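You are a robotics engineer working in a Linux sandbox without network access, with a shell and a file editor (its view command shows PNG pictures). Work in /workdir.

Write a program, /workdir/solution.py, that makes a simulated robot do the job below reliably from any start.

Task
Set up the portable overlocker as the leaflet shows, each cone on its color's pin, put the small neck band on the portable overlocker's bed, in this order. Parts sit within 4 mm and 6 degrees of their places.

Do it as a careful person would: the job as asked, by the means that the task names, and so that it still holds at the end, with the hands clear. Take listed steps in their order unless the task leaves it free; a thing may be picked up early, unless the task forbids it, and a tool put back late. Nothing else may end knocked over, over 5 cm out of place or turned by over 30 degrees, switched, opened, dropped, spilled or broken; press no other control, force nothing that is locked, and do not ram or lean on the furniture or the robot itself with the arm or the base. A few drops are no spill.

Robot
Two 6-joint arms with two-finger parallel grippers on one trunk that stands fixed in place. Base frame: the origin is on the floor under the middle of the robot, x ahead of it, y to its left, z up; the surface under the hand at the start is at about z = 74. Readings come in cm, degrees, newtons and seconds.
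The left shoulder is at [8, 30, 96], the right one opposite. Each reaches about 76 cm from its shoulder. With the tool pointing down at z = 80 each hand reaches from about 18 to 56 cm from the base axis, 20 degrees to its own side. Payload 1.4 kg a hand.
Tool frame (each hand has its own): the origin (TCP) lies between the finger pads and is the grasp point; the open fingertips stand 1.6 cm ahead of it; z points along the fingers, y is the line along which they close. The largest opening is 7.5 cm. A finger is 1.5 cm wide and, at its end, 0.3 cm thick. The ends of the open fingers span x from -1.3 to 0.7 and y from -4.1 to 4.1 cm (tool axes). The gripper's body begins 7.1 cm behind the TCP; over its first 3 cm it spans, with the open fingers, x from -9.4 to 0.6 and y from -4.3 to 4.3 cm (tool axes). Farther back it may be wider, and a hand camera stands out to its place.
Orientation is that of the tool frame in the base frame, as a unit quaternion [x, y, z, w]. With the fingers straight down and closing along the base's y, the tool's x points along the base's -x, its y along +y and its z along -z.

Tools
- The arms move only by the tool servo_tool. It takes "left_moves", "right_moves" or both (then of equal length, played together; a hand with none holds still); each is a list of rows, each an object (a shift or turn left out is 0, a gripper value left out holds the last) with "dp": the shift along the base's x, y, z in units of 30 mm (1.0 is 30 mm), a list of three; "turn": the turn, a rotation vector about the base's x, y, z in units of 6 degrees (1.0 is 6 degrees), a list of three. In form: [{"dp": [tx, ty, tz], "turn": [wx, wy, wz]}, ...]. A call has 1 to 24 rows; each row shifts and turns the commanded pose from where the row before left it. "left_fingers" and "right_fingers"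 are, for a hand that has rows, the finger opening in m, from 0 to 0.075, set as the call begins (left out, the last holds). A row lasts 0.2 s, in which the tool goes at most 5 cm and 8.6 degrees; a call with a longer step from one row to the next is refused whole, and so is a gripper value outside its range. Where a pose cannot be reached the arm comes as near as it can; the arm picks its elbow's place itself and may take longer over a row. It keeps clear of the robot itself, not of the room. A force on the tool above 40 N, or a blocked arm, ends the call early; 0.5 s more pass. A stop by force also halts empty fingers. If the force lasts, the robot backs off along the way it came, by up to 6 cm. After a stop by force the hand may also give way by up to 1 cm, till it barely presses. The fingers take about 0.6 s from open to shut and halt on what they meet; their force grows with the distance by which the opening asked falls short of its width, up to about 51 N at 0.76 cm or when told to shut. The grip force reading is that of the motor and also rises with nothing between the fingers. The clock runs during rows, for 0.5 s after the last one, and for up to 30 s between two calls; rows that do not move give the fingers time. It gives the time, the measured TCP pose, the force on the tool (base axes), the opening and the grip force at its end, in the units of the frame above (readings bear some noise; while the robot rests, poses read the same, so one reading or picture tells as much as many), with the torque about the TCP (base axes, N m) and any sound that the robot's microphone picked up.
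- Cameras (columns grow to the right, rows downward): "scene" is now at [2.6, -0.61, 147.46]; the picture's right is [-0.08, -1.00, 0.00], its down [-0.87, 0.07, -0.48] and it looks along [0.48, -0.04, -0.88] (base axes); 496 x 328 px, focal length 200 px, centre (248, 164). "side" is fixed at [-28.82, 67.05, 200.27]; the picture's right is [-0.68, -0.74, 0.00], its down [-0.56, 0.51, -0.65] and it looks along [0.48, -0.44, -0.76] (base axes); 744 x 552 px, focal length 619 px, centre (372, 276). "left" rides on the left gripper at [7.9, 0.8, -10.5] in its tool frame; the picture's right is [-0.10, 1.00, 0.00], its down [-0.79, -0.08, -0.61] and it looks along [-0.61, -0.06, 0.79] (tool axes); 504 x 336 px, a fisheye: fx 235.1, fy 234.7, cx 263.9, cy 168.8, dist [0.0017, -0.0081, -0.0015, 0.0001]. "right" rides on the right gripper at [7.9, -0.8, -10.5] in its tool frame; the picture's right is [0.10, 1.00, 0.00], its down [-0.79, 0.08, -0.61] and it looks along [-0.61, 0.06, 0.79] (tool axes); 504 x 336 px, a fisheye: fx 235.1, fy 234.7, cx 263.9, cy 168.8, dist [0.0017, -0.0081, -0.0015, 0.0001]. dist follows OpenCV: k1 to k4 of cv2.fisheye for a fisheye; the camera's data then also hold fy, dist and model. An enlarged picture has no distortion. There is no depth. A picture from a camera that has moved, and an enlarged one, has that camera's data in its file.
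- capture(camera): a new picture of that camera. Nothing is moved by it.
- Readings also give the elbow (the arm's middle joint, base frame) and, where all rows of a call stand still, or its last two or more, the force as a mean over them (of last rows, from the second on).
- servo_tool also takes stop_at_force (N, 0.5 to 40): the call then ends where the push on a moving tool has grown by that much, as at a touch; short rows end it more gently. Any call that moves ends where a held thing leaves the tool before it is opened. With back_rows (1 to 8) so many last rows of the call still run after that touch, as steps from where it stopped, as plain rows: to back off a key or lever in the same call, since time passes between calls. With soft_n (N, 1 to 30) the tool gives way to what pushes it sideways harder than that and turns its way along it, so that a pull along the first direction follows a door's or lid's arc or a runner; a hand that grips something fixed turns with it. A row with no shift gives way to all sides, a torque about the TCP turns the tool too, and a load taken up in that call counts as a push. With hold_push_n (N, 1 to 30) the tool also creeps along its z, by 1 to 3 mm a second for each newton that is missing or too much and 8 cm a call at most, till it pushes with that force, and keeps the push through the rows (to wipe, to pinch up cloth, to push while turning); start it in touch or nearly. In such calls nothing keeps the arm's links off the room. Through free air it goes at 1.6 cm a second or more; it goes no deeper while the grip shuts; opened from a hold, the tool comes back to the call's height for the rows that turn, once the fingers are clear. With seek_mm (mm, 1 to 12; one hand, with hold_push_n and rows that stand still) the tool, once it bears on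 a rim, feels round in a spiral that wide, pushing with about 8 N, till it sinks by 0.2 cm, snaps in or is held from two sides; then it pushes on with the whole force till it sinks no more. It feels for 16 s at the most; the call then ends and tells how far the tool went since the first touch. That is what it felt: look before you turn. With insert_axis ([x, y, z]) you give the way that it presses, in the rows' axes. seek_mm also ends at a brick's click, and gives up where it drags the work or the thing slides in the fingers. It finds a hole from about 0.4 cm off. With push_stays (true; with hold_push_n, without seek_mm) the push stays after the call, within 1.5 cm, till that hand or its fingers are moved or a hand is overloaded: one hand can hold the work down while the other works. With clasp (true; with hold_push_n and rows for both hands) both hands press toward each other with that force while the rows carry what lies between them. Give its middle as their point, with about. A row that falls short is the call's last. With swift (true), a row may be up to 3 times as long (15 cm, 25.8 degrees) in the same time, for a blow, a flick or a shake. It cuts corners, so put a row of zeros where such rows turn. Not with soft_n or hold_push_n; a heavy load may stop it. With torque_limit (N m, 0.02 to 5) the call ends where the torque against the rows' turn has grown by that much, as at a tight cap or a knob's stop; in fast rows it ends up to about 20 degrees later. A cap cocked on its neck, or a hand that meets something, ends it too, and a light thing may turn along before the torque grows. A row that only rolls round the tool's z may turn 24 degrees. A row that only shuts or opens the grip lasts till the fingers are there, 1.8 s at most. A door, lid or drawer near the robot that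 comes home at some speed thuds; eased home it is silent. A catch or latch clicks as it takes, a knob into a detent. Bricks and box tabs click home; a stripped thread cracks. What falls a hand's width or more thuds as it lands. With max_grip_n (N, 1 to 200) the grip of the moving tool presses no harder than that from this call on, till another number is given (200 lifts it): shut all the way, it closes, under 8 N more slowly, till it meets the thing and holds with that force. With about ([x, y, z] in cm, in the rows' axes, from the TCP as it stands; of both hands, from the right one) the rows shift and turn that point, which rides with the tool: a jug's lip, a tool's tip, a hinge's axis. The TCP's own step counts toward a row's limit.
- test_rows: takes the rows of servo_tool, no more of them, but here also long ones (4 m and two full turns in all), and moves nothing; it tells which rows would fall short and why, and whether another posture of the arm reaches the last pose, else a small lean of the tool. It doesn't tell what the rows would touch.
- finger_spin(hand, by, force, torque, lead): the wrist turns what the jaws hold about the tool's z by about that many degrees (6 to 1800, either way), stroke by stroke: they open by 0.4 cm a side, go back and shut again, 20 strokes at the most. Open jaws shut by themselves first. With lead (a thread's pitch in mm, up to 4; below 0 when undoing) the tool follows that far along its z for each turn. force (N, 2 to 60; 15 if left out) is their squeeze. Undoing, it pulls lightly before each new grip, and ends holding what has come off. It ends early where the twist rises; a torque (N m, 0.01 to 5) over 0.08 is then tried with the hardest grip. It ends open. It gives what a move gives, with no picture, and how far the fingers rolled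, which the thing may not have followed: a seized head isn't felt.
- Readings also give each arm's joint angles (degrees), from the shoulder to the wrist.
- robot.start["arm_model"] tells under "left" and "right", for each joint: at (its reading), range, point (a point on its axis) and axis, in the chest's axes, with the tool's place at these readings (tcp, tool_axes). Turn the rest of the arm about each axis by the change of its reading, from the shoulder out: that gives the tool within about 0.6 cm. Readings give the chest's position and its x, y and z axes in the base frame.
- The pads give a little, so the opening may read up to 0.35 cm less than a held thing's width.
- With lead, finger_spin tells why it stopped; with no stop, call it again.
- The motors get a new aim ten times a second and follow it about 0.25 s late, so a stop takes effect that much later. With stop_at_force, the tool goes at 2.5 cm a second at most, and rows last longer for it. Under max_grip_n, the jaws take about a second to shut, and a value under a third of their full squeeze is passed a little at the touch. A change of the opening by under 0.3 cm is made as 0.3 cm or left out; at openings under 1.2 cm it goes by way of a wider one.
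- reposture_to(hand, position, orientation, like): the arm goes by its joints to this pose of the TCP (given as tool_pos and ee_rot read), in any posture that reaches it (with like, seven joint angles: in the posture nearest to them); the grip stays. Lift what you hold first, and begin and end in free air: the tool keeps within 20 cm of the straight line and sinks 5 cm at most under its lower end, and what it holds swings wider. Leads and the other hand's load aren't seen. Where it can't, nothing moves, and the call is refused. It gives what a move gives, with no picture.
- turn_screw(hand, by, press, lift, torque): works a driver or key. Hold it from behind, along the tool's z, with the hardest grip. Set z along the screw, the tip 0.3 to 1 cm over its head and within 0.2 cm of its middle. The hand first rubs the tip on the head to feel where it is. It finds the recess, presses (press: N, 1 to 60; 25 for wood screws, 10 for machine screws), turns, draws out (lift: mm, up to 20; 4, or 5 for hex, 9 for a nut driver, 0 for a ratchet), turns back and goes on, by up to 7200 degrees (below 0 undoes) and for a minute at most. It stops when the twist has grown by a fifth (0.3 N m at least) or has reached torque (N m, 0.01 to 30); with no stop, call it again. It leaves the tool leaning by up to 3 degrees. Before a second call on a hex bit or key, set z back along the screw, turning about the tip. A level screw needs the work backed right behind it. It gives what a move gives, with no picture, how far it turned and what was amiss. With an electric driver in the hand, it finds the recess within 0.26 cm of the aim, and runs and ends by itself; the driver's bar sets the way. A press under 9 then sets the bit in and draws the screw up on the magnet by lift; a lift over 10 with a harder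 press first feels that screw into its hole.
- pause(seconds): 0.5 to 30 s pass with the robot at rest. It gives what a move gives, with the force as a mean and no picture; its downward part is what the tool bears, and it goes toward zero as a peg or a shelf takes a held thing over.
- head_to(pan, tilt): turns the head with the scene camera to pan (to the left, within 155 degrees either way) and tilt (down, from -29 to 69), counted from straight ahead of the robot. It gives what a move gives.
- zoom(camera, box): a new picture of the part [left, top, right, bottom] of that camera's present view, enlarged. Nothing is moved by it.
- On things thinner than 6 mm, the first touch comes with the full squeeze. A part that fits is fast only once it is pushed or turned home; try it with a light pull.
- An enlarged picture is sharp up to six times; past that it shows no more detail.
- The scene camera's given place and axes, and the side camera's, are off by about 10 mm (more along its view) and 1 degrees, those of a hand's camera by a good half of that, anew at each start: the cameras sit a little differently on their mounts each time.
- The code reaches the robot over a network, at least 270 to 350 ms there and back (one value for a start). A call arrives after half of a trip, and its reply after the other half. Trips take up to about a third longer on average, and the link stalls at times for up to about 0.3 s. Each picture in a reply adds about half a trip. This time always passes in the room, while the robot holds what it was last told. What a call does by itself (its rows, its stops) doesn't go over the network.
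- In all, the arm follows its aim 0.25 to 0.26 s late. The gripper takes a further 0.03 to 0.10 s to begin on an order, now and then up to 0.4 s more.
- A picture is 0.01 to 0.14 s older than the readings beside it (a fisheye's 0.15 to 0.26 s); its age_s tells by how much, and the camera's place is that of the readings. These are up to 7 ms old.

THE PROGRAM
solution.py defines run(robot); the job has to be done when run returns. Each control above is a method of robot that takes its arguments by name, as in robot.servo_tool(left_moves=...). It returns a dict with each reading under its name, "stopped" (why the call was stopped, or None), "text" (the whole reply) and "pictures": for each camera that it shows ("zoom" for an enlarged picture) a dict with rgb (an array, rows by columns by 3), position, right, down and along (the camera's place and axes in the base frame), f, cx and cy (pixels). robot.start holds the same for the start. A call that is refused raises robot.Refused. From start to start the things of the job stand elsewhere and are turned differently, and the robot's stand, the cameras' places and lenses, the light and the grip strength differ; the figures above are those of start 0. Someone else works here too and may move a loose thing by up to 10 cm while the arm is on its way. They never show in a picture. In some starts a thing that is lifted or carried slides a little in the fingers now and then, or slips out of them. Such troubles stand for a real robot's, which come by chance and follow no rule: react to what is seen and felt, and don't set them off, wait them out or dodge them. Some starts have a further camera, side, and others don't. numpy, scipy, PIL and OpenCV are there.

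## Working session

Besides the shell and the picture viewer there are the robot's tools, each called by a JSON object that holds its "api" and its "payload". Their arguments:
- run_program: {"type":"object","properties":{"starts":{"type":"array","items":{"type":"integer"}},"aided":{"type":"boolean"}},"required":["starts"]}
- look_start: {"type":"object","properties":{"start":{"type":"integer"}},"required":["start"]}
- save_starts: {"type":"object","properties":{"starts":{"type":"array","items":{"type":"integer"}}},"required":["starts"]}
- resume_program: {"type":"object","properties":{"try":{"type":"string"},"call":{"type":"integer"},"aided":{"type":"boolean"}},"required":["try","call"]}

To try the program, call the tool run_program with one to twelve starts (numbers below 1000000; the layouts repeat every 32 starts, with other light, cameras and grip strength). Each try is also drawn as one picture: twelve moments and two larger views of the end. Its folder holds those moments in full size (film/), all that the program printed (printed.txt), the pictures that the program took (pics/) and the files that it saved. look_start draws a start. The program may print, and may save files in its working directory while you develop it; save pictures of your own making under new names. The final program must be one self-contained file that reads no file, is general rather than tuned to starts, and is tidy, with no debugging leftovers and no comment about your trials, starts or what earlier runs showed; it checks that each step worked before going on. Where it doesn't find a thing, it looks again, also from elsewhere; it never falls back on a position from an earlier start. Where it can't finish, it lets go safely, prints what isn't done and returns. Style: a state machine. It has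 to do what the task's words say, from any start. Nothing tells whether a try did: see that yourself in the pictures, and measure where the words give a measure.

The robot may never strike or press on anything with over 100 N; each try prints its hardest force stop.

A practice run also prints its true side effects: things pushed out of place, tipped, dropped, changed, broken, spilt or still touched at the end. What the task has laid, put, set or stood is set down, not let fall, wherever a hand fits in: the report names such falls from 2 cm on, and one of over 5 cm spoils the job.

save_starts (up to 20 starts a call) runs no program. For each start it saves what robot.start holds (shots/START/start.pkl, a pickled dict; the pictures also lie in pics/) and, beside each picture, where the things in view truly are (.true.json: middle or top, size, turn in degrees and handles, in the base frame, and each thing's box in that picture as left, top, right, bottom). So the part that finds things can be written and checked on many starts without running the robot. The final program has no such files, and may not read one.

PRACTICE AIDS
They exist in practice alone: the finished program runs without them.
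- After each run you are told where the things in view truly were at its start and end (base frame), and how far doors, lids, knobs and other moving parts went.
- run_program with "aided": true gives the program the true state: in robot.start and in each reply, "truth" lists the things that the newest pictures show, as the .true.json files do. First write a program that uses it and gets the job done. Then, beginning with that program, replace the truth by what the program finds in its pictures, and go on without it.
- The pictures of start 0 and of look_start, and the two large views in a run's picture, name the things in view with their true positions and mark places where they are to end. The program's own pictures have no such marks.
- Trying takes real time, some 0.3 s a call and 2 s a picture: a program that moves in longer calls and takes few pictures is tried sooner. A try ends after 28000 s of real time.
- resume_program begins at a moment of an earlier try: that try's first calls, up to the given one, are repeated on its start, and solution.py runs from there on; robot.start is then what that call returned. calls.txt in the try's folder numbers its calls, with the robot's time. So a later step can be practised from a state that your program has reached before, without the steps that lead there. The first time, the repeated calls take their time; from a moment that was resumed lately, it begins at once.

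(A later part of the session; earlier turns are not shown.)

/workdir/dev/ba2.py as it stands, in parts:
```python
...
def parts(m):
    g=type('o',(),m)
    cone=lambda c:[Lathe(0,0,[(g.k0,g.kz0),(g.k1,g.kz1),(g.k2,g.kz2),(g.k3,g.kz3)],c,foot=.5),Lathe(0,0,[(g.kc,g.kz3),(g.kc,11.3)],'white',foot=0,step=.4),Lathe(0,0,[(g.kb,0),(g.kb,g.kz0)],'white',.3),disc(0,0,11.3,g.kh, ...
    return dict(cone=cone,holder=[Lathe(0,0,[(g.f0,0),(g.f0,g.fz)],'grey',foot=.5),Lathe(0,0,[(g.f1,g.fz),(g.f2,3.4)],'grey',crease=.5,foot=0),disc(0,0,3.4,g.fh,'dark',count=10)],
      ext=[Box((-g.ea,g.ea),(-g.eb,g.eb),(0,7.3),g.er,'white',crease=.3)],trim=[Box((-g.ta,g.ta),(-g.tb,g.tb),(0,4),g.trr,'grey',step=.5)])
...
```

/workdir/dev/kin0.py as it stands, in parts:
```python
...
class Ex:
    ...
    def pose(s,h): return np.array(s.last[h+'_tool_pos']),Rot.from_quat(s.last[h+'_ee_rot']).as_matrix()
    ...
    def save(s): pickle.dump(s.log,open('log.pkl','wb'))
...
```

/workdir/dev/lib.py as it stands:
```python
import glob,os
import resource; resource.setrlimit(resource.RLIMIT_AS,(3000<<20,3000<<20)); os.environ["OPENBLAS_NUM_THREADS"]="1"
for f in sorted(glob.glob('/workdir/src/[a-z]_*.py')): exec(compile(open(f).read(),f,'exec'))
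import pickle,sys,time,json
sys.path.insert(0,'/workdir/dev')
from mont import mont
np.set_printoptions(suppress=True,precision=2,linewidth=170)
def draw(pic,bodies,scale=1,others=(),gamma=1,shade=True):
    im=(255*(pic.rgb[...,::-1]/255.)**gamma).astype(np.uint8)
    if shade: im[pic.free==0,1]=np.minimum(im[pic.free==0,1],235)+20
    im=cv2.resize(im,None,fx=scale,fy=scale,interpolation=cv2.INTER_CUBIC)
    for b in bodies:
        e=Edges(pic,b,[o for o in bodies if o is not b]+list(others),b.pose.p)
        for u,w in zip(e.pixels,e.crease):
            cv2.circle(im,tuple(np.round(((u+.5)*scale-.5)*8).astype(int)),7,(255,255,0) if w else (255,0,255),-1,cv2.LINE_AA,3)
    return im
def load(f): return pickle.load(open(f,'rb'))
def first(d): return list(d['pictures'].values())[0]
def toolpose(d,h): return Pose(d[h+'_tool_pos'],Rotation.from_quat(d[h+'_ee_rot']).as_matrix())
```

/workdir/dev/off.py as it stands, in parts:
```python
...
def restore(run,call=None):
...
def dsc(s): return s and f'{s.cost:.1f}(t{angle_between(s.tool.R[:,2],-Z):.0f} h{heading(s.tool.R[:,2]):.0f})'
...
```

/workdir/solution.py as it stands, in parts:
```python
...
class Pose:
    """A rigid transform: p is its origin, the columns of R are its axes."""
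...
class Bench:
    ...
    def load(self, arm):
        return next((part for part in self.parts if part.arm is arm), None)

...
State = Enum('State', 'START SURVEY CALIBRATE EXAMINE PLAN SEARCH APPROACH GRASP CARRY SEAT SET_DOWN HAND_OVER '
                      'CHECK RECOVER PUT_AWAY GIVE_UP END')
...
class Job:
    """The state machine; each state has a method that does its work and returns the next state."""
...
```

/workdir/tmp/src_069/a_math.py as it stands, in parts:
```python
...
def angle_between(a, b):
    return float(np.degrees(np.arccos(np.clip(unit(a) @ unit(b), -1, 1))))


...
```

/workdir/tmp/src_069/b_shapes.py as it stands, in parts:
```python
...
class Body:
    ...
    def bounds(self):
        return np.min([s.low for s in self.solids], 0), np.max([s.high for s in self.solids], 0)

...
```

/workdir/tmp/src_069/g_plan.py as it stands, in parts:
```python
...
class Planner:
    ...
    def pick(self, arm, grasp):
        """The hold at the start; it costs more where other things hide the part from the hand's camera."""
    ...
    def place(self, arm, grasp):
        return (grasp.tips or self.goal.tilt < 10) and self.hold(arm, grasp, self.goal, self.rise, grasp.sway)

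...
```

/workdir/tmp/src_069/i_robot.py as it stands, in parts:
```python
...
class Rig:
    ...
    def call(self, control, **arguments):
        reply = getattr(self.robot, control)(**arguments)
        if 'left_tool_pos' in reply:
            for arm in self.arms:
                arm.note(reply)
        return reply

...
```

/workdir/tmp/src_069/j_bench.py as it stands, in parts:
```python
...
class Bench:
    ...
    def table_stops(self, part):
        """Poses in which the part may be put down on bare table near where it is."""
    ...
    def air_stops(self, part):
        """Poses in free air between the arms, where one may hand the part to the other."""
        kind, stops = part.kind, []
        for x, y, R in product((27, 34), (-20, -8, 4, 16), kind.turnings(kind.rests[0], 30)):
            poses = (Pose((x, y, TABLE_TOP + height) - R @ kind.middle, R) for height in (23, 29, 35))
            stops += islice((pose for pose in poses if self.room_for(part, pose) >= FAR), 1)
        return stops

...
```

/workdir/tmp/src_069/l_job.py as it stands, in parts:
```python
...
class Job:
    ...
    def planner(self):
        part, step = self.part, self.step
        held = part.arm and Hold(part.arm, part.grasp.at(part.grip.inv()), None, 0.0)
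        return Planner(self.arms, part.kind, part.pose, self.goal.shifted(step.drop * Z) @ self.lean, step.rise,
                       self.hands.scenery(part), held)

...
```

```bash
cd /workdir && cat > dev/x_mid.py <<'E'
_init2=Job.__init__
def init2(self,robot):
    class Fake: start=MID_START
    _init(self,Fake); self.robot=self.hands.rig.robot=robot
    for k in MID_DONE:
        s,p=self.steps[k],self.hands.parts[k]; s.part=p; p.seat=s.seat; p.pose=Pose((0,0,-100))
    for k in MID_HANDLED: self.hands.parts[k].handled=True
    self.step=self.steps[MID_HANDLED[0]]
    def start(self):
        self.hands.rig.call('pause',seconds=0.5); return State.SURVEY
    Job.start=start
Job.__init__=init2
E
cat > dev/mid <<'E'
#!/usr/bin/env python
# mid "0,1,2" "5": dbg build that begins anew with these steps done and these parts handled
import sys,os,pickle,base64
os.system('python /workdir/dev/build.py dbg')
st=pickle.load(open('/workdir/shots/0/start.pkl','rb')); st={k:v for k,v in st.items() if k.startswith(('left','right','pictures'))}
st['pictures']={k:{**v,'rgb':v['rgb'][:40,:40].copy()} for k,v in st['pictures'].items() if k in('left','right')}
open('/workdir/solution.py','a').write(f'\nMID_DONE=[{sys.argv[1]}]\nMID_HANDLED=[{sys.argv[2]}]\nMID_START=pickle.loads(base64.b64decode({base64.b64encode(pickle.dumps(st))}))\n'+open('/workdir/dev/x_mid.py').read())
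E
chmod +x dev/mid; sed -n 1,236p src/i_robot.py; grep -n "PINS" src/d_models.py; sed -n '/def holder_shapes/,/^$/p' src/d_models.py
```

```text
# --------------------------------------------------------------------------- driving the robot

STILL = {'dp': [0, 0, 0]}
MAX_ROWS = 24
GUARD = 25  # N; a force that the joints' friction does not feign
CREEP = 0.04  # cm a row for each newton of push
PANORAMA_SCALE = 3


class Setback(Exception):
    """A step did not work as planned."""


def row_of(twist):
    return {'dp': [float(v) / 3 for v in twist[:3]], 'turn': [float(v) / 6 for v in twist[3:]]}


def exposed_like(whole, tile):
    """The pixels of an enlarged picture, made as bright as they are in the whole one."""
    rgb, scale = np.asarray(tile['rgb'], np.float32), tile['f'] / whole.f[0]
    warp = np.c_[scale * np.eye(2), np.array([tile['cx'], tile['cy']]) - 0.5 - scale * whole.c]
    model = cv2.warpAffine(whole.image, warp, rgb.shape[1::-1], borderMode=cv2.BORDER_REPLICATE)
    wanted, present = (cv2.GaussianBlur(image.mean(2), (0, 0), 25) + 1 for image in (model, rgb))
    return np.clip(rgb * (wanted / present)[..., None], 0, 255).astype(np.uint8)


class Arm(Reach):
    """An arm with its gripper and camera."""

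    def __init__(self, rig, name, side):
        super().__init__(side)
        self.rig, self.name, self.joints = rig, name, None
        self.note(rig.robot.start)
        self.mount = self.given_mount = self.reading.inv() @ Picture(rig.robot.start['pictures'][name]).given
        self.white, self.calibrated = None, False
        self.exit = None  # the pose to which the hand draws back from close quarters

    def note(self, reply):
        """Takes over the readings; what was learnt of the last posture fades as the arm leaves it."""
        turn = Rotation.from_quat(reply[self.name + '_ee_rot']).as_matrix()
        self.reading = Pose(reply[self.name + '_tool_pos'], turn)
        self.opening = reply[self.name + '_opening']
        before, self.joints = self.joints, joints_for(self.side, self.reading.p, self.reading.R)[0][0]
        if before is not None and norm(self.joints - before) > 0.15:
            fading = np.ones(len(self.errors))
            fading[-6:] = 0.97 * np.exp(-norm(self.joints - before) / 30)
            self.errors = self.errors * fading
            self.doubt = self.doubt * np.outer(fading, fading) + np.diag(1 - fading ** 2)

    @property
    def modes(self):
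        return Posture(self.side, self.joints).error_modes()[0]

    @property
    def tool(self):
        return self.reading.moved(self.modes @ self.errors)

    def bodies(self):
        """The hand, and the links with the camera, where they are now."""
        centres, radii = self.balls(self.joints, self.opening)
        chosen = np.r_[:len(LINK_RADII), -5:0]
        return [Body(hand_shapes(round(self.opening, 1)), self.tool), Body([Balls(centres[0, chosen], radii[chosen])])]

    def send(self, rows, opening=None, **options):
        if opening is not None:
            options[self.name + '_fingers'] = float(np.clip(opening, 0, MAX_OPENING)) / 100
        return self.rig.call('servo_tool', **{self.name + '_moves': rows}, **options)

    def fingers(self, opening, **options):
        return self.send([STILL] * 3, opening, **options)

    def follow(self, path, speed):
        """Runs along joint waypoints at about speed cm a row, slower at ends and bends; tells if the hand arrived."""
        fine = np.vstack([a + np.outer(np.arange(50) / 50, b - a) for a, b in zip(path, path[1:])] + [path[-1]])
        posture = Posture(self.side, fine)
        turns = np.linalg.norm(spin_of(posture.R[1:] @ posture.R[:-1].transpose(0, 2, 1)), axis=1)
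        shifts, bending = np.linalg.norm(np.diff(posture.p, axis=0), axis=1), np.abs(np.diff(fine[:, :3], axis=0)).max(1)
        steps = np.max([shifts, turns / 2, bending / 1.8], axis=0) / speed
        done = np.cumsum(steps) - steps / 2
        legs = np.diff(posture.p[::50], axis=0)
        bends = [done[50 * k] for k in range(1, len(legs)) if angle_between(legs[k - 1], legs[k]) > 40]
        steps = steps / np.clip(np.sqrt(np.abs(done[:, None] - [0, *bends, steps.sum()]).min(1) / 1.5), 0.35, 1)
        clock = np.r_[0, np.cumsum(steps)]
        ticks = np.linspace(0, clock[-1], int(clock[-1]) + 2)[1:]
        posture = Posture(self.side, np.array([np.interp(ticks, clock, column) for column in fine.T]).T)
        poses = [Pose(p, R) for p, R in zip(posture.p, posture.R)]
        for batch in np.array_split(np.arange(len(poses)), -(-len(poses) // MAX_ROWS)):
            stops = [self.reading] + [poses[k] for k in batch]
            reply = self.send([row_of(a.twist_to(b)) for a, b in zip(stops, stops[1:])])
            miss = self.reading.twist_to(stops[-1])
            if reply['stopped']:
                reached = np.argmin([norm(pose.p - self.reading.p) for pose in stops])
                self.exit = stops[max(reached - 3, 0)].moved(self.modes @ self.errors)
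            if reply['stopped'] or norm(miss[:3]) > 1.5 or norm(miss[3:]) > 4:
                return False
        return True

    def posture_for(self, target):
        """The joint readings at which the true tool is at the target."""
        joints, room = self.joints_to(target.p[None], target.R[None])
        if room[0] < -2:
            raise Setback('out of reach of the %s arm' % self.name)
        return joints[0]

    def twist_to(self, target):
        """The change of the reading that brings the true tool to the target."""
        posture = Posture(self.side, self.posture_for(target))
        return self.reading.twist_to(Pose(posture.p[0], posture.R[0]))

    def glide(self, target, speed=1.5, **options):
        """Goes straight to the target at speed cm a row."""
        twist = self.twist_to(target)
        count = min(int(max(norm(twist[:3]), norm(twist[3:]) / 2.5) / speed) + 1, MAX_ROWS)
        return self.send([row_of(twist / count)] * count, **options)

    def settle(self, target):
        """Glides to the target, and again while the hand lies off; tells if it got there."""
        for _ in range(3):
            if self.glide(target, stop_at_force=GUARD)['stopped']:
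                return False
            if norm(self.tool.p - target.p) < 0.2:
                break
        return norm(self.tool.p - target.p) < 0.7

    def creep(self, depth, push):
        """Sinks till the hand bears on something with this push, or by about depth."""
        floor, sunk = self.tool.p[2] - depth, np.inf
        while sunk > 0.1 and self.tool.p[2] > floor:
            before = self.tool.p[2]
            count = int(np.clip((before - floor) / (CREEP * push), 6, MAX_ROWS))
            self.send([STILL] * count, hold_push_n=push, insert_axis=[0, 0, -1])
            sunk = before - self.tool.p[2]

    def picture(self):
        """A picture of the hand's camera, taken when the arm has come to rest."""
        place = self.reading(self.given_mount.p)
        for _ in range(4):
            picture = Picture(self.rig.call('capture', camera=self.name)['pictures'][self.name], self.white)
            if norm(picture.given.p - place) < 0.08:
                break
            place = picture.given.p
            self.rig.call('pause', seconds=0.5)
        picture.blockers = [self.bodies()[0], *self.rig.other(self).bodies()]
        self.place(picture)
        return picture

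    def close_up(self, picture, point, half):
        """An enlargement round a point of the picture that was just taken."""
        centre = np.clip(picture.project(point), half, np.array(picture.free.shape[::-1]) - half)
        enlarged = Picture(self.rig.enlarged(self.name, centre - half, 2 * half), picture.white)
        enlarged.blockers = list(picture.blockers)
        self.place(enlarged)
        return enlarged

    def place(self, picture):
        """Gives a picture that was taken in the present posture its true place."""
        picture.pose = (picture.given @ self.given_mount.inv()).moved(self.modes @ self.errors) @ self.mount
        picture.blockers[0] = self.bodies()[0]

    def find_mount(self, picture):
        """Finds from the fingers' outline where the camera truly sits; tells how well that fitted."""
        picture.pose, blockers, picture.blockers = self.given_mount, picture.blockers, []
        fit = fit_pose(Body(finger_edges(self.opening)), [picture], spread(0.55, 0.4), pivot=self.given_mount.p)
        picture.blockers = blockers
        return fit.quality, fit.pose.inv() @ self.given_mount

    def learn(self, picture, landmark, others):
        """Corrects the error modes by how a body of known place lies in the hand's picture; a poor fit widens the doubt."""
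        modes, tool, best, needed = self.modes, self.tool, None, 0.3
        for doubt in (self.doubt, self.doubt + 0.08 * np.eye(len(self.doubt))):
            span = modes @ doubt @ modes.T
            unsure = np.trace(span[:3, :3]) > 0.15 or np.trace(span[3:, 3:]) > 0.8
            fit = fit_pose(landmark, [picture], span, others, tool.p, search=unsure)
            if fit.quality > needed and fit.agreed > (35 if unsure else 25):
                best = fit, doubt, span
            if fit.quality > 0.6:
                break
            needed = max(fit.quality + 0.1, 0.35)
        if not best:
            return 0.0
        fit, doubt, span = best
        link = doubt @ modes.T
        self.errors = self.errors + link @ np.linalg.solve(span, tool.twist_to(landmark.pose @ fit.pose.inv() @ tool))
        self.doubt = doubt - link @ fit.information @ np.linalg.solve(np.eye(6) + span @ fit.information, link.T)
        self.place(picture)
        return fit.quality


class Rig:
    """The robot's arms and its scene camera."""

    def __init__(self, robot):
        self.robot = robot
        self.arms = [Arm(self, 'left', 1), Arm(self, 'right', -1)]
        self.askew = Pose()  # the scene camera's true pose in its given one
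        self.view = None  # its last whole picture

    def other(self, arm):
        return self.arms[arm is self.arms[0]]

    def call(self, control, **arguments):
        reply = getattr(self.robot, control)(**arguments)
        if 'left_tool_pos' in reply:
            for arm in self.arms:
                arm.note(reply)
        return reply

    def enlarged(self, camera, corner, size):
        return self.call('zoom', camera=camera, box=[float(v) for v in np.r_[corner, corner + size]])['pictures']['zoom']

    def place(self, picture):
        """Gives a picture of the scene camera its true place, and the arms that stand in its way."""
        picture.pose = picture.given @ self.askew
        picture.blockers = [body for arm in self.arms for body in arm.bodies()]
        return picture

    def close_up(self, point):
        """The scene camera's sharpest picture round a point."""
        size = np.array(self.view.free.shape[::-1])
        corner = np.clip(self.view.project(point) - size / 12, 0, size * 5 / 6)
        return self.place(Picture(self.enlarged('scene', corner, size / 6)))

    def panorama(self, points):
        """One sharp picture of the scene camera that holds these points, put together from enlarged ones."""
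        whole = self.view = self.place(Picture(self.call('capture', camera='scene')['pictures']['scene']))
        pixels, size = whole.project(points), np.array(whole.free.shape[::-1])
        low, high = np.clip(pixels.min(0), 0, size), np.clip(pixels.max(0), 0, size)
        tile = size / PANORAMA_SCALE
        counts = np.clip(np.ceil((high - low) / tile - 0.1), 1, PANORAMA_SCALE).astype(int)
        corner = np.clip((low + high - counts * tile) / 2, 0, size - counts * tile)
        tiles = [[self.enlarged('scene', corner + tile * (column, row), tile) for column in range(counts[0])]
                 for row in range(counts[1])]
        rgb = np.vstack([np.hstack([exposed_like(whole, t) for t in row]) for row in tiles])
        return self.place(Picture({**tiles[0][0], 'rgb': rgb}))
6:PINS = {'blue': 12.2, 'green': 5.2, 'red': -5.2, 'yellow': -12.2}
32:    for colour, x in PINS.items():
def holder_shapes():
    return [Lathe(0, 0, [(2.39, 0), (2.39, 0.4)], 'grey', crease=0.7, foot=0.7),
            Lathe(0, 0, [(1.74, 0.4), (1.52, 3.0), (1.2, 3.4)], 'grey', crease=0.5, foot=0),
            Patch(0, 0, 3.4, 0.36, 'dark'), Patch(0, 0, 0.41, 1.75, 'lit', 0.6, mouth=True)]
```

```bash
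cd /workdir && dev/mid "0,1,2,3,4" "5"; sed -n 326,334p runs/072_start193/calls.txt
```

```text
2964 lines 152 kB
326 553.8 s servo_tool
327 554.2 s capture
328 558.8 s servo_tool
329 560.6 s pause
330 563.0 s servo_tool
331 567.7 s servo_tool
332 568.0 s capture
333 568.6 s zoom
334 569.0 s zoom
```

{"api": "resume_program", "payload": {"try": "072_start193", "call": 330, "aided": true}}

```text
start 193: the program ran to its end; ended at 857 s after 92 calls; force stops 0; side effects: none; picture: runs/073_start193/film.png
truly, at the start (base frame, cm): cone holder middle [22.5, 17.8, 76.5], turned 90.0 degrees; thread cone middle [47.0, 13.3, 80.4], turned -133.0 degrees; cone holder middle [22.5, 9.2, 76.5], turned 90.0 degrees; thread cone middle [37.5, 18.0, 80.4], turned 90.0 degrees; cone holder middle [20.5, 26.1, 75.7], turned -107.0 degrees; thread cone middle [57.5, 16.9, 79.6], turned 151.0 degrees; cone holder middle [29.5, 9.2, 76.5], turned 90.0 degrees; thread cone middle [37.5, 9.0, 80.4], turned 90.0 degrees; thread tree middle [49.3, -55.2, 89.0], turned 0.0 degrees; bed extension middle [49.3, -40.2, 78.4], turned -90.0 degrees; trim catcher middle [49.3, -48.4, 76.8], turned 0.0 degrees; small neck band middle [26.5, -44.3, 74.2], its own corners [[23.0, -52.2, 74.1], [29.6, -52.3, 74.1], [29.9, -52.2, 74.2], [23.3, -52.2, 74.3]], 55% lying open; portable overlocker's bed top [26.7, -18.3, 83.5], turned 0.0 degrees; grey cardigan middle [49.5, 35.9, 76.8], its own corners (two of the hem, then the upper outer ends) [[50.3, 43.3, 74.3], [56.5, 28.0, 74.3], [49.4, 30.4, 74.5], [43.8, 36.1, 74.2]], the middle of its top edge [55.3, 38.6, 74.2], 16% lying open; fittings board middle [49.3, -47.4, 76.0], turned -90.0 degrees; cone board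 middle [35.0, 13.5, 75.1], turned -90.0 degrees
truly, at the end (base frame, cm): cone holder middle [32.6, -1.3, 79.2], turned 125.0 degrees; thread cone middle [47.0, 13.3, 80.4], turned -133.0 degrees; cone holder middle [43.0, -1.3, 79.2], turned 45.0 degrees; thread cone middle [37.5, 18.0, 80.4], turned 90.0 degrees; cone holder middle [28.1, 16.0, 77.2], turned -115.0 degrees; thread cone middle [57.5, 16.9, 79.6], turned 151.0 degrees; cone holder middle [50.0, -1.3, 79.2], turned 8.0 degrees; thread cone middle [37.5, 9.0, 80.4], turned 90.0 degrees; thread tree middle [49.3, -55.2, 89.0], turned 0.0 degrees; bed extension middle [24.6, -18.4, 79.8], turned 0.0 degrees; trim catcher middle [47.4, -31.1, 77.2], turned -180.0 degrees; small neck band middle [26.5, -44.3, 74.2], its own corners [[23.0, -52.2, 74.1], [29.6, -52.3, 74.1], [29.9, -52.2, 74.2], [23.3, -52.2, 74.3]], 55% lying open; portable overlocker's bed top [26.7, -18.3, 83.5], turned 0.0 degrees
setback: no way to bring the cone holder to its place
setback: no way to bring the cone holder to its place
setback: no way to bring the cone holder to its place
setback: no way to bring the cone holder to its place
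setback: no way to bring the cone holder to its place
setback: no way to bring the cone holder to its place
setback: no way to bring the cone holder to its place
not done: cone holder, blue cone, green cone, red cone, yellow cone, thread tree, neck band
real 705s, cpu 381s, 92 calls, 436 MB
```

```bash
cd /workdir && cut -c1-200 runs/073_start193/log.txt | tail -32; ls runs/073_start193 | grep snap; cat dev/replay.py | head -40; cat dev/off.py
```

```text
[29|613|254] learn right q0.71 n191 [ 0.01 -0.05 -0.01  0.02 -0.05 -0.02]
[33|620|258] learn right q0.79 n357 [-0.   -0.01 -0.04  0.07 -0.14 -0.02]
[37|631|262] mount left q0.78 [-0.33  0.32  0.47  0.19  0.17 -0.1 ] [283.77 282.96 256.  ]
[37|631|262] learn left q0.81 n322 [-0.97 -0.09  0.11 -0.92 -1.1   0.19]
[39|636|265] mount left q0.99 [-0.36  0.31  0.46  0.2   0.33 -0.13] [254.9  255.79 238.  ]
[39|636|265] learn left q0.73 n236 [-0.3  -0.09  0.2   0.34 -0.74  0.2 ]
[43|641|268] mount left q1.00 [-0.31  0.28  0.48  0.07  0.07 -0.28] [271.38 273.1  254.  ]
[43|641|268] learn left q0.85 n294 [-0.05 -0.14  0.06  0.1  -0.11 -0.14]
[45|646|271] learn left q0.80 n333 [-0.15 -0.11 -0.06 -0.09  0.21 -0.24]
[47|649|272] learn left q0.79 n306 [ 0.07 -0.01  0.07 -0.01 -0.07 -0.09]
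[49|652|274] learn left q0.70 n233 [ 0.05  0.09  0.03  0.02 -0.04  0.14]
[50|656|322] !! SETBACK no way to bring the cone holder to its place
[50|656|322] == RECOVER cone holder
[57|656|335] survey M [36.91 -1.33 74.  ] -0.0 lost [] heaps 3
[57|656|387] !! SETBACK no way to bring the cone holder to its place
[57|656|387] == RECOVER cone holder
[64|656|397] survey M [36.91 -1.33 74.  ] -0.0 lost [] heaps 3
[64|656|446] !! SETBACK no way to bring the cone holder to its place
[64|656|446] == RECOVER cone holder
[71|656|457] survey M [36.91 -1.33 74.  ] -0.0 lost [] heaps 3
[71|656|508] !! SETBACK no way to bring the cone holder to its place
[71|656|508] == RECOVER cone holder
[78|656|520] survey M [36.91 -1.33 74.  ] -0.0 lost [] heaps 3
[78|656|575] !! SETBACK no way to bring the cone holder to its place
[78|656|575] == RECOVER cone holder
[85|656|587] survey M [36.91 -1.33 74.  ] -0.0 lost [] heaps 3
[85|656|640] !! SETBACK no way to bring the cone holder to its place
[85|656|640] == RECOVER cone holder
[92|656|652] survey M [36.91 -1.33 74.  ] -0.0 lost [] heaps 3
[92|656|705] !! SETBACK no way to bring the cone holder to its place
[92|656|705] == RECOVER cone holder
[92|656|705] == GIVE_UP cone holder
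snap50.pkl
snap57.pkl
snap64.pkl
snap71.pkl
snap78.pkl
snap85.pkl
snap92.pkl
exec(open('/workdir/dev/lib.py').read())
class Mouth(Patch): pass
class U(pickle.Unpickler):
    def find_class(self,m,n): return globals()[n] if n in globals() and not m.startswith(('numpy','scipy','builtins','copyreg')) else super().find_class(m,n)
class Run:
    def __init__(s,d):
        s.d=glob.glob(f'/workdir/runs/{d}*')[0]; s.fits=U(open(s.d+'/fits.pkl','rb')).load(); s.files={}
        for f in glob.glob(s.d+'/pics/*.png'):
            if 'side' not in f: s.files[int(cv2.imread(f).sum())]=f
    def pics(s,r):
        out=[]
        for key,pose,white,bl in r['pics']:
            f=s.files[key]; d=json.load(open(f[:-3]+'json')); d['rgb']=cv2.imread(f)[...,::-1].copy()
            p=Picture(d,white); p.pose=pose; p.blockers=bl; out.append(p)
        return out
    def at(s,call): return [r for r in s.fits if r['call']==call]
def is_machine(r): return len(r['body'].shapes)>20
def show(pics,body,others,out,reach=4,half=60,scale=6):
    ims=[]
    for p in pics:
        e=Edges(p,body,others,body.pose.p); off,cl=e.measure(reach)
        im=cv2.resize((255*(p.rgb[...,::-1]/255.)**.7).astype(np.uint8),None,fx=scale,fy=scale,interpolation=cv2.INTER_CUBIC)
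        T=lambda u:tuple(np.round((u+.5)*scale-.5).astype(int))
        for u,n,o,c in zip(e.pixels,e.normals,off,cl):
            cv2.circle(im,T(u),1,(255,0,255),-1); cv2.line(im,T(u),T(u+o*n),(0,255,0) if c>.3 else (0,200,255) if c>.1 else (0,0,255),1); cv2.circle(im,T(u+o*n),2,(0,255,0) if c>.3 else (0,200,255) if c>.1 else (0,0,255),-1)
        c=(e.pixels.min(0)+e.pixels.max(0))/2; h=max(half,int(np.ptp(e.pixels,axis=0).max()/2+8))
        x,y=(c*scale).astype(int); im=cv2.copyMakeBorder(im,*[h*scale]*4,0)[y:y+2*h*scale,x:x+2*h*scale]
        ims.append(cv2.resize(im,(600,600),interpolation=cv2.INTER_AREA))
    return ims
# offline: restore a snapshot as a Job without robot
exec(open('/workdir/dev/lib.py').read())
import io
def restore(run,call=None):
    d=glob.glob(f'/workdir/runs/{run}')[0]; st=load('/workdir/shots/0/start.pkl')
    class Fake:
        start=st
        class Refused(Exception): pass
    job=Job(Fake); kinds=[s.kind for s in job.steps]
    class U(pickle.Unpickler):
        def persistent_load(s,k): return Fake if k=='robot' else kinds[k]
        def find_class(s,m,n): return globals()[n] if n in globals() and not m.startswith(('numpy','scipy','builtins','copyreg')) else super().find_class(m,n)
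    job.__dict__.update(U(open(f'{d}/snap{call}.pkl','rb')).load())
    for s in job.steps:
        s.__dict__.setdefault('corner',None)
        if not hasattr(s,'rise'): s.rise=s.mouth-s.drop+1.8
    for a in job.arms: a.__dict__.setdefault('disfavour',0.)
    return job
def snaps(run): return sorted(int(f.split('snap')[-1][:-4]) for f in glob.glob(f'/workdir/runs/{run}/snap*'))
def dsc(s): return s and f'{s.cost:.1f}(t{angle_between(s.tool.R[:,2],-Z):.0f} h{heading(s.tool.R[:,2]):.0f})'
def course(job,arm,a,b,opening,part=None,grip=None):
    t=time.time(); c=Course(arm,a,b,opening,job.hands.obstacles(arm,part),part and grip(part.kind.skin)); p=c.find(job.hands.generator,2.)
    if p is None: return f'NONE {time.time()-t:.1f}s gaps {c.end_gaps}'
    p=np.array(p); fine=np.vstack([np.linspace(u,v,10) for u,v in zip(p,p[1:])]); P=Posture(arm.side,fine)
    return f'{len(p)}pt {travel(p[1:],p[:-1]).sum():.0f}/{travel(a,b):.0f} x{P.p[:,0].min():.0f} z{P.p[:,2].max():.0f} {time.time()-t:.1f}s'
def rehearse(job):
    t=time.time()
    try: job.plan()
    except Setback as e: return f'{e} {time.time()-t:.0f}s'
    l,part,arm=job.leg,job.part,job.leg.arm
    s=f"{job.step.name[-7:]} {l.cost:.1f} {arm.name[0]} w{l.grasp.width} {dsc(l.pick)} {dsc(l.place)} {'' if l.final else 'air' if l.taker else 'table'} {time.time()-t:.0f}s"
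    if l.pick:
        grip=l.pick.tool.inv()@part.pose; rise=job.step.rise if l.final else 0 if l.taker else part.kind.lift
        s+=' | '+course(job,arm,arm.joints,arm.posture_for(l.pick.tool.shifted(l.pick.way)),l.grasp.opening)
        s+=' | '+course(job,arm,arm.posture_for(l.pick.tool.shifted(part.kind.lift*Z)),arm.posture_for(l.place.tool.shifted(rise*Z)),l.grasp.width,part,grip)
    return s
if __name__=='__main__' and len(sys.argv)>1:
    for a in sys.argv[1:]:
        run,calls=(a.split('@')+[''])[:2]
        for c in map(int,calls.split(',')) if calls else snaps(run): print(run[9:],c,rehearse(restore(run,c)),flush=True)
```

```bash
cd /workdir && cat > tmp/t1.py <<'E'
__name__='x'
exec(open('/workdir/dev/off.py').read())
job=restore('073*',50); h=job.hands; part=h.parts[5]; job.part=part; job.step=job.steps[5]
print(part.pose.p,part.middle,part.pose.tilt,part.pose.R[:,2],part.score)
pl=job.planner()
for arm,g in pl.options:
    a=pl.pick(arm,g); b=pl.place(arm,g)
    if a or b: print(arm.name,g.width,f'{angle_between(g.pose.R[:,2],-Z):.0f}',np.sign(g.pose.R[0,2]),dsc(a and a.site),dsc(b and b.site))
print([ (b.bounds()[0].round(),b.bounds()[1].round()) for b in h.heaps])
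print(len(h.table_stops(part)),len(h.air_stops(part)))
E
python tmp/t1.py
```

```text
[27.07 15.95 77.74] [27.12 15.96 76.04] 178.22672936680345 [ 0.03  0.   -1.  ] 0.6825036313750806
left 3.3 10 1.0 None 0.2(t10 h-60)
right 3.3 10 1.0 None 0.2(t10 h60)
left 3.3 20 1.0 None 0.3(t20 h-60)
right 3.3 20 1.0 None 0.3(t20 h60)
left 3.3 0 0.0 None 0.2(t0 h0)
right 3.3 0 0.0 None 0.2(t0 h0)
left 3.3 30 1.0 None 0.3(t30 h-60)
right 3.3 30 1.0 None 0.3(t30 h60)
left 3.3 10 -1.0 None 0.3(t10 h180)
right 3.3 10 -1.0 None 0.3(t10 h-90)
left 3.3 40 1.0 None 0.4(t40 h-70)
right 3.3 40 1.0 None 2.4(t40 h60)
left 3.3 20 -1.0 None 0.9(t20 h-120)
right 3.3 20 -1.0 None 0.8(t20 h-70)
left 3.3 50 1.0 None 0.5(t50 h-70)
left 3.3 30 -1.0 None 1.6(t30 h-110)
left 3.3 60 1.0 None 0.5(t60 h-70)
left 3.3 40 -1.0 None 1.3(t40 h-110)
left 4.75 130 1.0 0.5(t50 h-94) None
left 4.75 150 1.0 0.3(t31 h72) None
left 4.75 170 1.0 0.2(t10 h85) None
right 4.75 170 1.0 2.9(t12 h-4) None
left 4.75 170 -1.0 0.2(t11 h-38) None
right 4.75 170 -1.0 0.4(t12 h22) None
left 4.75 150 -1.0 0.2(t31 h-53) None
right 4.75 150 -1.0 0.2(t31 h62) None
left 4.75 130 -1.0 0.5(t50 h-84) None
right 4.75 130 -1.0 3.3(t51 h54) None
[(array([ 69., -92.,  73.]), array([117., -22.,  98.])), (array([ 39., -81.,  73.]), array([ 58., -62.,  87.])), (array([40., 27., 73.]), array([61., 47., 90.]))]
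104 8
```

```bash
cd /workdir && sed -n 470,575p runs/072_start196/calls.txt | awk '{printf "%s:%s:%s ", $1,$2,substr($4,1,5)}'; echo; ls runs/072_start196/pics | grep png | tail -75 | tr '\n' ' '; echo; cat dev/x_plumb.py; sed -n '/def tree_shapes/,/^$/p' src/d_models.py; sed -n '/def machine_shapes/,/^$/p' src/d_models.py; grep -h "refit thread tree" runs/07[01]*/log.txt | wc -l
```

```text
470:874.6:zoom 471:875.2:zoom 472:877.3:servo 473:877.7:captu 474:878.3:zoom 475:879.0:zoom 476:880.9:servo 477:881.3:captu 478:881.9:zoom 479:882.5:zoom 480:884.5:servo 481:884.9:captu 482:885.5:zoom 483:886.1:zoom 484:888.0:servo 485:889.7:servo 486:892.5:pause 487:892.9:captu 488:893.5:zoom 489:894.1:zoom 490:896.5:servo 491:898.6:servo 492:899.0:captu 493:899.6:zoom 494:900.2:zoom 495:903.3:servo 496:903.7:captu 497:904.3:zoom 498:904.9:zoom 499:906.9:servo 500:907.2:captu 501:907.8:zoom 502:908.4:zoom 503:910.4:servo 504:910.7:captu 505:911.4:zoom 506:912.0:zoom 507:913.9:servo 508:915.6:servo 509:918.4:pause 510:918.8:captu 511:919.5:zoom 512:920.1:zoom 513:922.5:servo 514:924.6:servo 515:925.0:captu 516:925.6:zoom 517:926.2:zoom 518:929.2:servo 519:929.5:captu 520:930.2:zoom 521:930.9:zoom 522:933.3:servo 523:936.2:pause 524:936.5:captu 525:937.1:zoom 526:937.7:zoom 527:940.4:servo 528:940.7:captu 529:942.3:pause 530:942.6:captu 531:943.2:zoom 532:948.7:servo 533:953.7:servo 534:954.0:captu 535:954.6:zoom 536:955.2:zoom 537:955.7:zoom 538:956.3:zoom 539:956.8:zoom 540:957.5:zoom 541:960.6:servo 542:965.7:servo 543:966.1:captu 544:969.0:servo 545:969.4:captu 546:970.9:pause 547:971.3:captu 548:973.1:servo 549:978.0:servo 550:981.6:servo 551:985.8:servo 552:988.3:servo 553:988.6:captu 554:990.2:pause 555:990.7:captu 556:997.9:servo 557:1002.8:servo 558:1003.1:captu 559:1004.6:servo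 560:1005.8:servo 561:1007.0:servo 562:1008.1:servo 563:1013.9:servo 564:1019.4:servo 565:1021.7:servo 566:1023.8:servo 567:1029.6:servo 568:1030.0:zoom 569:1030.5:captu 570:1031.1:zoom 571:1031.6:zoom 572:1032.2:zoom 573:1032.7:zoom 574:1033.3:zoom 575:1033.8:zoom 
486_left.png 492_left.png 494_left.png 497_left.png 499_right.png 500_zoom.png 501_zoom.png 502_zoom.png 504_right.png 505_zoom.png 506_zoom.png 507_zoom.png 512_right.png 513_zoom.png 514_zoom.png 516_right.png 517_zoom.png 518_zoom.png 520_right.png 521_zoom.png 522_zoom.png 525_right.png 526_zoom.png 527_zoom.png 531_right.png 532_zoom.png 533_zoom.png 536_right.png 537_zoom.png 538_zoom.png 540_right.png 541_zoom.png 542_zoom.png 544_right.png 545_zoom.png 546_zoom.png 548_right.png 549_zoom.png 550_zoom.png 554_right.png 555_zoom.png 556_zoom.png 559_right.png 560_zoom.png 561_zoom.png 564_right.png 565_zoom.png 566_zoom.png 569_right.png 570_zoom.png 571_zoom.png 573_left.png 575_left.png 576_zoom.png 579_scene.png 580_zoom.png 581_zoom.png 582_zoom.png 583_zoom.png 584_zoom.png 585_zoom.png 588_right.png 590_right.png 592_right.png 598_right.png 600_right.png 603_right.png 614_zoom.png 615_scene.png 616_zoom.png 617_zoom.png 618_zoom.png 619_zoom.png 620_zoom.png 621_zoom.png 
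_sp=Hands.stand_plumb
def sp(self,part,goal):
    arm,grasp=part.arm,part.grasp; step=DBG['job'].step
    for n in range(4):
        if n:
            self.grip(part,arm,grasp,part.pose.inv()@arm.tool); self.lift(part,5.0); self.see_held(part,True); self.insert(part,step,goal)
        say('PLUMB start'); _sp(self,part,goal); say('PLUMB end',part.pose.tilt,versus(self,part))
Hands.stand_plumb=sp
_seat=Job.seat
def seat(self): DBG['job']=self; return _seat(self)
Job.seat=seat
_chk=Job.check
def check(self):
    _chk(self); return State.END
Job.check=check
_gl=Arm.glide
def glide(self,target,speed=1.5,**o):
    b=self.tool.p; r=_gl(self,target,speed,**o)
    if speed==.15: say('nudge',target.p-b,'went',self.tool.p-b,self.force.round())
    return r
Arm.glide=glide
_rel=Hands.release
def release(self,part):
    arm=part.arm; b=arm.tool.p; _rel(self,part); say('released, hand went',arm.tool.p-b)
Hands.release=release
def tree_shapes():
    return [Lathe(0, 0, [(0.01, 0), (0.1, 0.3)], 'metal', step=0.15, core=(0.38, 0.38)),
            Box((-0.49, 0.49), (-0.49, 0.49), (0.3, 3.4), 0.05, 'metal', foot=0, step=0.15),
            Lathe(0, 0, [(0.45, 3.4), (0.45, 13.9)], 'metal', 0.5, foot=0),
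            Lathe(0, 0, [(0.74, 13.9), (0.74, 16.1)], 'grey'),
            Lathe(0, 0, [(0.3, 16.1), (0.3, 27.4)], 'metal', 0.3, foot=0),
            Box((-13.2, 13.2), (-0.7, 0.7), (27.4, 28.4), 0.25, 'pale', foot=1),
            Box((-12.7, 12.7), (-0.1, 0.1), (26.4, 27.4), weight=0)]

def machine_shapes():
    shapes = [
        Box((-16.07, 15.8), (-4.65, 3.88), (0, PLATE_TOP), 0.27, 'white'),
        Box((-16.08, 16.0), (-26.95, -4.78), (0.5, 2.36), 0.4, 'teal', 0.7, foot=0.5),
        Box((-10.23, 0.97), (-26.45, -7.23), (BASE_TOP, BED_TOP), 0.27, 'white', crease=0.3),
        Hull([(x, y, z) for x in (1, 15.8) for y, z in ((-16, 2), (-5, 2), (-5, 8), (-5.8, 10), (-8, 10.9), (-16, 10.9))]),
        Box((1.1, 15.86), (-26.65, -15.8), (BASE_TOP, BED_TOP), 0.3, 'white', 0.5, foot=0),
        Hull([(x, y, z) for x in (0.98, 16)
              for y, z in ((-26.8, 8.9), (-26.8, 9.6), (-26, 11.2), (-24, 12.6), (-15.7, 12.6), (-15.7, 8.9))]),
        Box((4.1, 16.1), (-23.0, -15.8), (7, 25.6), 1.7, 'white', 0.3, foot=0),
        Box((-3.72, 4.14), (-22.96, -16.05), (16.7, 25.54), 0.6, 'teal', foot=1),
        Box((-2.6, 0.3), (-23.4, -17.8), (BED_TOP, 10.6), weight=0),
        Box((-1.8, 0.3), (-21.3, -17.8), (BED_TOP, 16.7), weight=0),
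        Box((5, 15), (-24.6, -23), (20.5, 23.5), weight=0),
        Box((16, 17.9), (-23, -16), (9, 16), weight=0),
        Lathe(*TRAY, [(0.53, 0.8), (0.53, 2.15), (0.43, 2.25)], 'teal', foot=0.5, core=(5.44, 2.2)),
        Patch(*TRAY, 2.26, 0.26, 'lit', 0.4, (5.44, 2.2), mouth=True),
        Wire([(-9.9, -26.5, 2.35), (0.7, -26.5, 2.35)], unit(Z + 0.6 * Y), 'teal'),
        Wire([(1.4, -26.7, 2.35), (15.5, -26.7, 2.35)], unit(Z + 0.6 * Y), 'teal'),
        Box((-1.09, 1.09), (-1.09, 1.09), (PLATE_TOP, SOCKET_TOP), 0, 'grey', crease=0.5, step=0.2, foot=1),
        Patch(0, 0, SOCKET_TOP, 0.05, 'dark', core=(0.5, 0.5))]
    for colour, x in PINS.items():
        shapes += [Patch(x, 0, PLATE_TOP, 3.28, colour, step=0.3),
                   Lathe(x, 0, [(0.29, PLATE_TOP), (0.29, PIN_TOP - 0.2), (0.15, PIN_TOP)], colour, foot=0, step=0.3)]
    return shapes + [Lathe(-13.15, y, [(0.3, BASE_TOP), (0.3, 3.6)], 'metal', 0.5, foot=0) for y in (-23, -11)]

199
```

```bash
cd /workdir && for d in runs/07[01]*; do echo $d; awk '/lower F/{buf=""} /== SEAT thread tree/{on=1} /== CHECK thread tree/{on=0; printf "%s", buf} on{buf=buf $0 "\n"}' $d/log.txt | grep -E "refit|grip" | sed -E 's/.*refit thread tree (q[0-9.]+) at .* (t[0-9.]+) y.*err \[(.*)\] true tilt ([0-9.]+).*/\1 \2 T\4 [\3];/; s/.*grip.*/GRIP;/' | tr -s ' ' | tr '\n' ' '; echo; done
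```

```text
runs/070_start153
q0.78 t1.4 T2 [-0.06 -0.01 -0.03]; q0.77 t0.6 T0 [-0.07 -0.03 -0.02]; q0.79 t0.5 T0 [-0.05 -0.01 -0.03]; q0.79 t0.2 T0 [-0.01 0.02 -0.03]; q0.78 t1.4 T2 [-0.02 -0.05 -0.06]; GRIP; q0.79 t1.5 T2 [-0.01 0.04 -0.02]; q0.79 t0.6 T1 [-0.07 0.03 -0.02]; q0.78 t0.4 T0 [-0.05 -0. -0.02]; q0.79 t0.3 T0 [-0.05 0.01 -0.02]; q0.95 t2.5 T3 [-0. -0.01 -0.08]; GRIP; q0.94 t2.5 T3 [ 0.01 0.01 -0.05]; q0.81 t0.6 T1 [-0.02 -0.05 -0.01]; q0.78 t0.2 T0 [-0.06 -0.05 -0.02]; q0.77 t2.4 T3 [-0.01 -0.06 -0.05]; GRIP; q0.78 t2.0 T2 [-0.03 0.05 -0.01]; q0.95 t0.7 T1 [-0.09 -0.01 -0. ]; q0.78 t0.2 T0 [-0.03 -0. -0.02]; q0.79 t0.2 T0 [-0.03 -0.06 -0.06]; 
runs/070_start154
q0.73 t0.9 T1 [-0.03 -0.01 0.01]; q0.74 t0.1 T0 [-0.05 -0.05 -0.01]; q0.73 t2.5 T3 [-0.05 -0.01 -0.04]; GRIP; q0.74 t2.4 T3 [ 0.13 -0.01 0.01]; q0.75 t0.4 T1 [ 0.02 -0.03 0.02]; q0.76 t0.6 T0 [ 0.02 -0.01 -0. ]; q0.75 t0.4 T0 [ 0.01 -0.02 -0.02]; q0.75 t0.4 T0 [ 0.09 0.02 -0. ]; 
runs/070_start155
q0.82 t0.2 T0 [-0.07 -0.01 0.03]; q0.79 t1.9 T2 [-0.1 -0.01 0.01]; GRIP; q0.79 t1.8 T2 [-0.01 -0.03 0.02]; q0.82 t0.8 T1 [ 0.03 -0.07 0.02]; q0.82 t0.2 T0 [-0.03 -0.08 0.01]; q0.80 t2.4 T3 [ 0. -0.02 -0.02]; GRIP; q0.82 t2.8 T3 [-0.02 0.01 -0.02]; q0.82 t0.3 T0 [-0.04 -0.1 0.02]; q0.83 t0.2 T0 [-0.04 -0.01 0.01]; 
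runs/070_start156
q0.87 t0.7 T1 [-0.04 0.02 0.02]; q0.86 t0.6 T1 [-0.07 -0.05 0.02]; q0.85 t0.3 T0 [-0.03 -0.07 0.03]; q0.84 t2.6 T3 [ 0. -0.03 0. ]; GRIP; q0.87 t2.2 T2 [-0.06 -0.01 0.02]; q0.83 t0.4 T0 [-0.07 -0.07 0.01]; q0.85 t0.2 T0 [-0.01 -0.08 0.02]; q0.82 t2.7 T3 [-0.02 -0. 0.01]; GRIP; q0.84 t2.4 T2 [-0.08 -0.02 0.02]; q0.84 t0.2 T0 [-0.05 -0.07 0.01]; q0.81 t0.1 T0 [0.01 0.01 0.02]; 
runs/070_start157
q0.94 t1.2 T1 [-0.04 0. -0.01]; q0.95 t0.1 T0 [ 0. 0.06 -0.03]; q0.93 t2.5 T3 [ 0.01 0.02 -0.02]; GRIP; q0.91 t2.5 T3 [ 0.04 0.03 -0.03]; q0.94 t1.0 T1 [-0.01 0.05 -0.03]; q0.94 t0.2 T0 [ 0.02 0.08 -0.04]; q0.92 t0.2 T0 [-0.04 0.08 -0.03]; 
runs/070_start158
q0.95 t0.6 T1 [-0.05 -0.07 0. ]; q0.95 t0.3 T0 [0. 0.03 0. ]; q0.95 t2.7 T3 [-0.04 -0.04 0.01]; GRIP; q0.94 t2.2 T2 [-0.01 0.02 0.02]; q0.94 t0.1 T0 [-0.05 -0.04 0.02]; q0.93 t0.1 T0 [-0.01 0.03 -0.01]; 
runs/071_start171
q0.97 t0.8 T1 [-0.03 0.03 -0.01]; q0.96 t0.4 T0 [-0.07 -0.06 -0. ]; q0.95 t0.3 T0 [ 0. -0.07 0.01]; q0.93 t2.5 T3 [-0.07 -0.02 -0.01]; GRIP; q0.96 t2.3 T2 [-0.05 -0.04 -0.01]; q0.95 t0.3 T0 [-0.03 -0.04 -0. ]; q0.97 t0.2 T0 [ 0.06 0.03 -0.03]; 
runs/071_start173
q0.95 t0.4 T0 [-0.07 -0.03 0.02]; q0.84 t0.3 T0 [ 0. -0.01 0.01]; q0.95 t1.8 T2 [-0.06 -0.04 0. ]; GRIP; q0.96 t1.9 T2 [-0.07 -0.06 0.01]; q0.96 t0.4 T0 [-0.07 -0.07 0.01]; q0.96 t0.4 T0 [-0.03 -0.02 0.02]; q0.98 t0.2 T0 [-0.07 -0.05 0.01]; q0.94 t0.1 T0 [-0.07 0.02 0.01]; 
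runs/071_start175
q0.91 t0.3 T0 [ 0.01 -0.07 -0.01]; q0.92 t0.0 T0 [ 0.02 -0.1 -0.01]; 
runs/071_start178
q0.92 t0.6 T1 [-0. -0.09 0.01]; q0.93 t0.2 T0 [-0.05 -0.08 -0.01]; q0.93 t0.0 T0 [-0.09 0.05 -0.08]; 
runs/071_start180
q0.96 t1.1 T1 [-0.06 -0.03 0.01]; q0.95 t0.1 T0 [-0.07 -0.01 0.02]; q0.92 t2.5 T3 [-0.01 -0.02 -0.05]; GRIP; q0.95 t2.4 T3 [-0.06 0.01 -0. ]; q0.94 t0.5 T0 [0.02 0.01 0.03]; q0.94 t0.3 T0 [-0.03 -0. 0.03]; q0.97 t1.8 T2 [ 0.02 0.03 -0.05]; GRIP; q0.94 t1.4 T1 [0. 0.01 0.02]; q0.95 t0.4 T0 [-0.05 -0.06 0.01]; q0.94 t0.3 T0 [-0.06 0.04 0.02]; q0.95 t0.1 T0 [ 0.01 0.02 -0.07]; 
runs/071_start181
q0.88 t0.8 T1 [ 0.01 0.01 -0. ]; q0.89 t0.6 T0 [-0.16 -0.01 0.05]; q0.94 t0.3 T1 [-0.09 -0.06 0.02]; q0.92 t0.1 T0 [ 0.04 -0.09 -0.04]; 
```

```bash
cd /workdir && python -c "
from PIL import Image
import json,numpy as np
d='runs/072_start196/pics/'
def proj(j,p):
    R=np.array([j['right'],j['down'],j['along']]); l=R@(np.array(p)-j['position']); return l[0]/l[2]*j['f']+j['cx'],l[1]/l[2]*j['f']+j['cy']
out=[]
for n in (550,556,561,566,571,576):
    j=json.load(open(d+f'{n}_zoom.json')); im=Image.open(d+f'{n}_zoom.png')
    u,v=proj(j,[37.75+9,-1.35,105.4]); print(n,round(u),round(v),j['f'])
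    out.append(im.crop((int(u-110),int(v-150),int(u+110),int(v+150))))
o=Image.new('RGB',(220*6,300))
for i,m in enumerate(out): o.paste(m,(i*220,0))
o.save('tmp/v2.png')
ims=[Image.open(d+n+'.png') for n in ('564_right','569_right','573_left')]
W,H=ims[0].size
o=Image.new('RGB',(3*W,H))
for i,m in enumerate(ims): o.paste(m,((i%3)*W,(i//3)*H))
o.save('tmp/v.png')
"
```

```text
550 283 177 1540.5
556 281 178 1540.5
561 283 164 1540.8
566 281 180 1540.5
571 280 179 1540.8
576 283 -21 1542.6
```

View /workdir/tmp/v2.png

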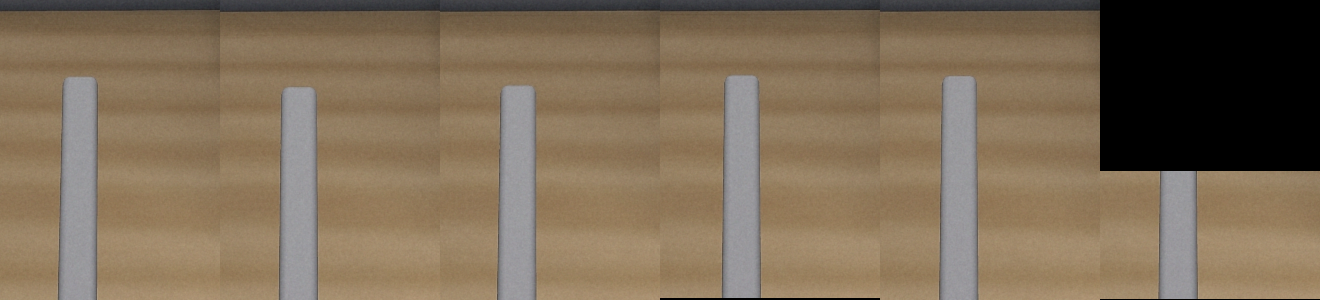

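View /workdir/tmp/v.png

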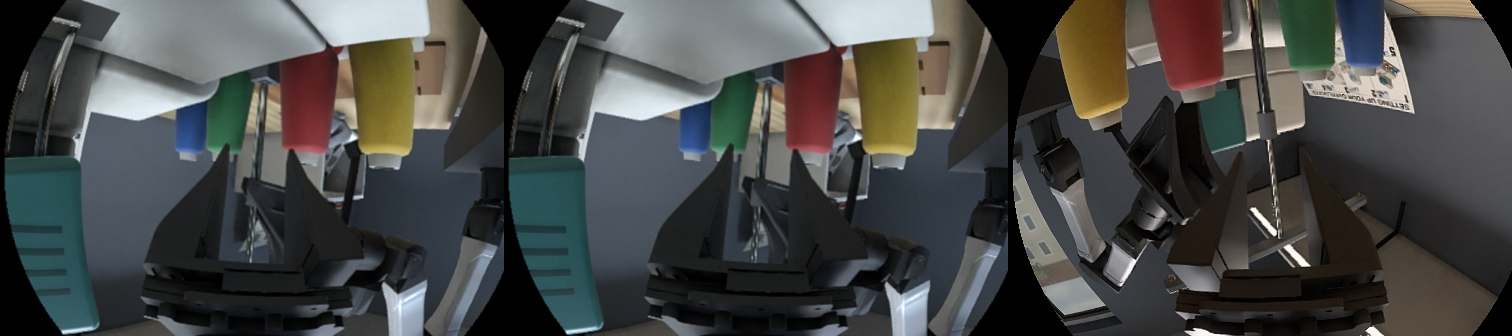

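```bash
cd /workdir && python -c "
from PIL import Image
import json,numpy as np,glob
d='runs/072_start196/pics/'
def proj(j,p):
    R=np.array([j['right'],j['down'],j['along']]); l=R@(np.array(p)-j['position']); return l[0]/l[2]*j['f']+j['cx'],l[1]/l[2]*j['f']+j['cy']
out=[]
for n in [571,576]+list(range(580,586))+[614]+list(range(616,622)):
    j=json.load(open(d+f'{n}_zoom.json')); im=Image.open(d+f'{n}_zoom.png')
    u,v=proj(j,[37.75-1,-1.35,105.4]); s=j['f']/1540
    if 0<u<496 and -150<v<400: print(n,round(u),round(v),j['f']); out.append(im.crop((round(u-150*s),round(v-200*s),round(u+150*s),round(v+200*s))).resize((300,400)))
o=Image.new('RGB',(300*len(out),400))
for i,m in enumerate(out): o.paste(m,(i*300,0))
o.save('tmp/v2.png')
"; ls runs/072_start196/film
```

```text
571 284 382 1540.8
576 287 182 1542.6
581 267 251 770.2
584 267 -77 770.4
617 267 251 770.2
620 267 -77 770.4
00_0s.png
01_48s.png
02_101s.png
03_158s.png
04_210s.png
05_292s.png
06_439s.png
07_580s.png
08_694s.png
09_795s.png
10_954s.png
11_1034s.png
```

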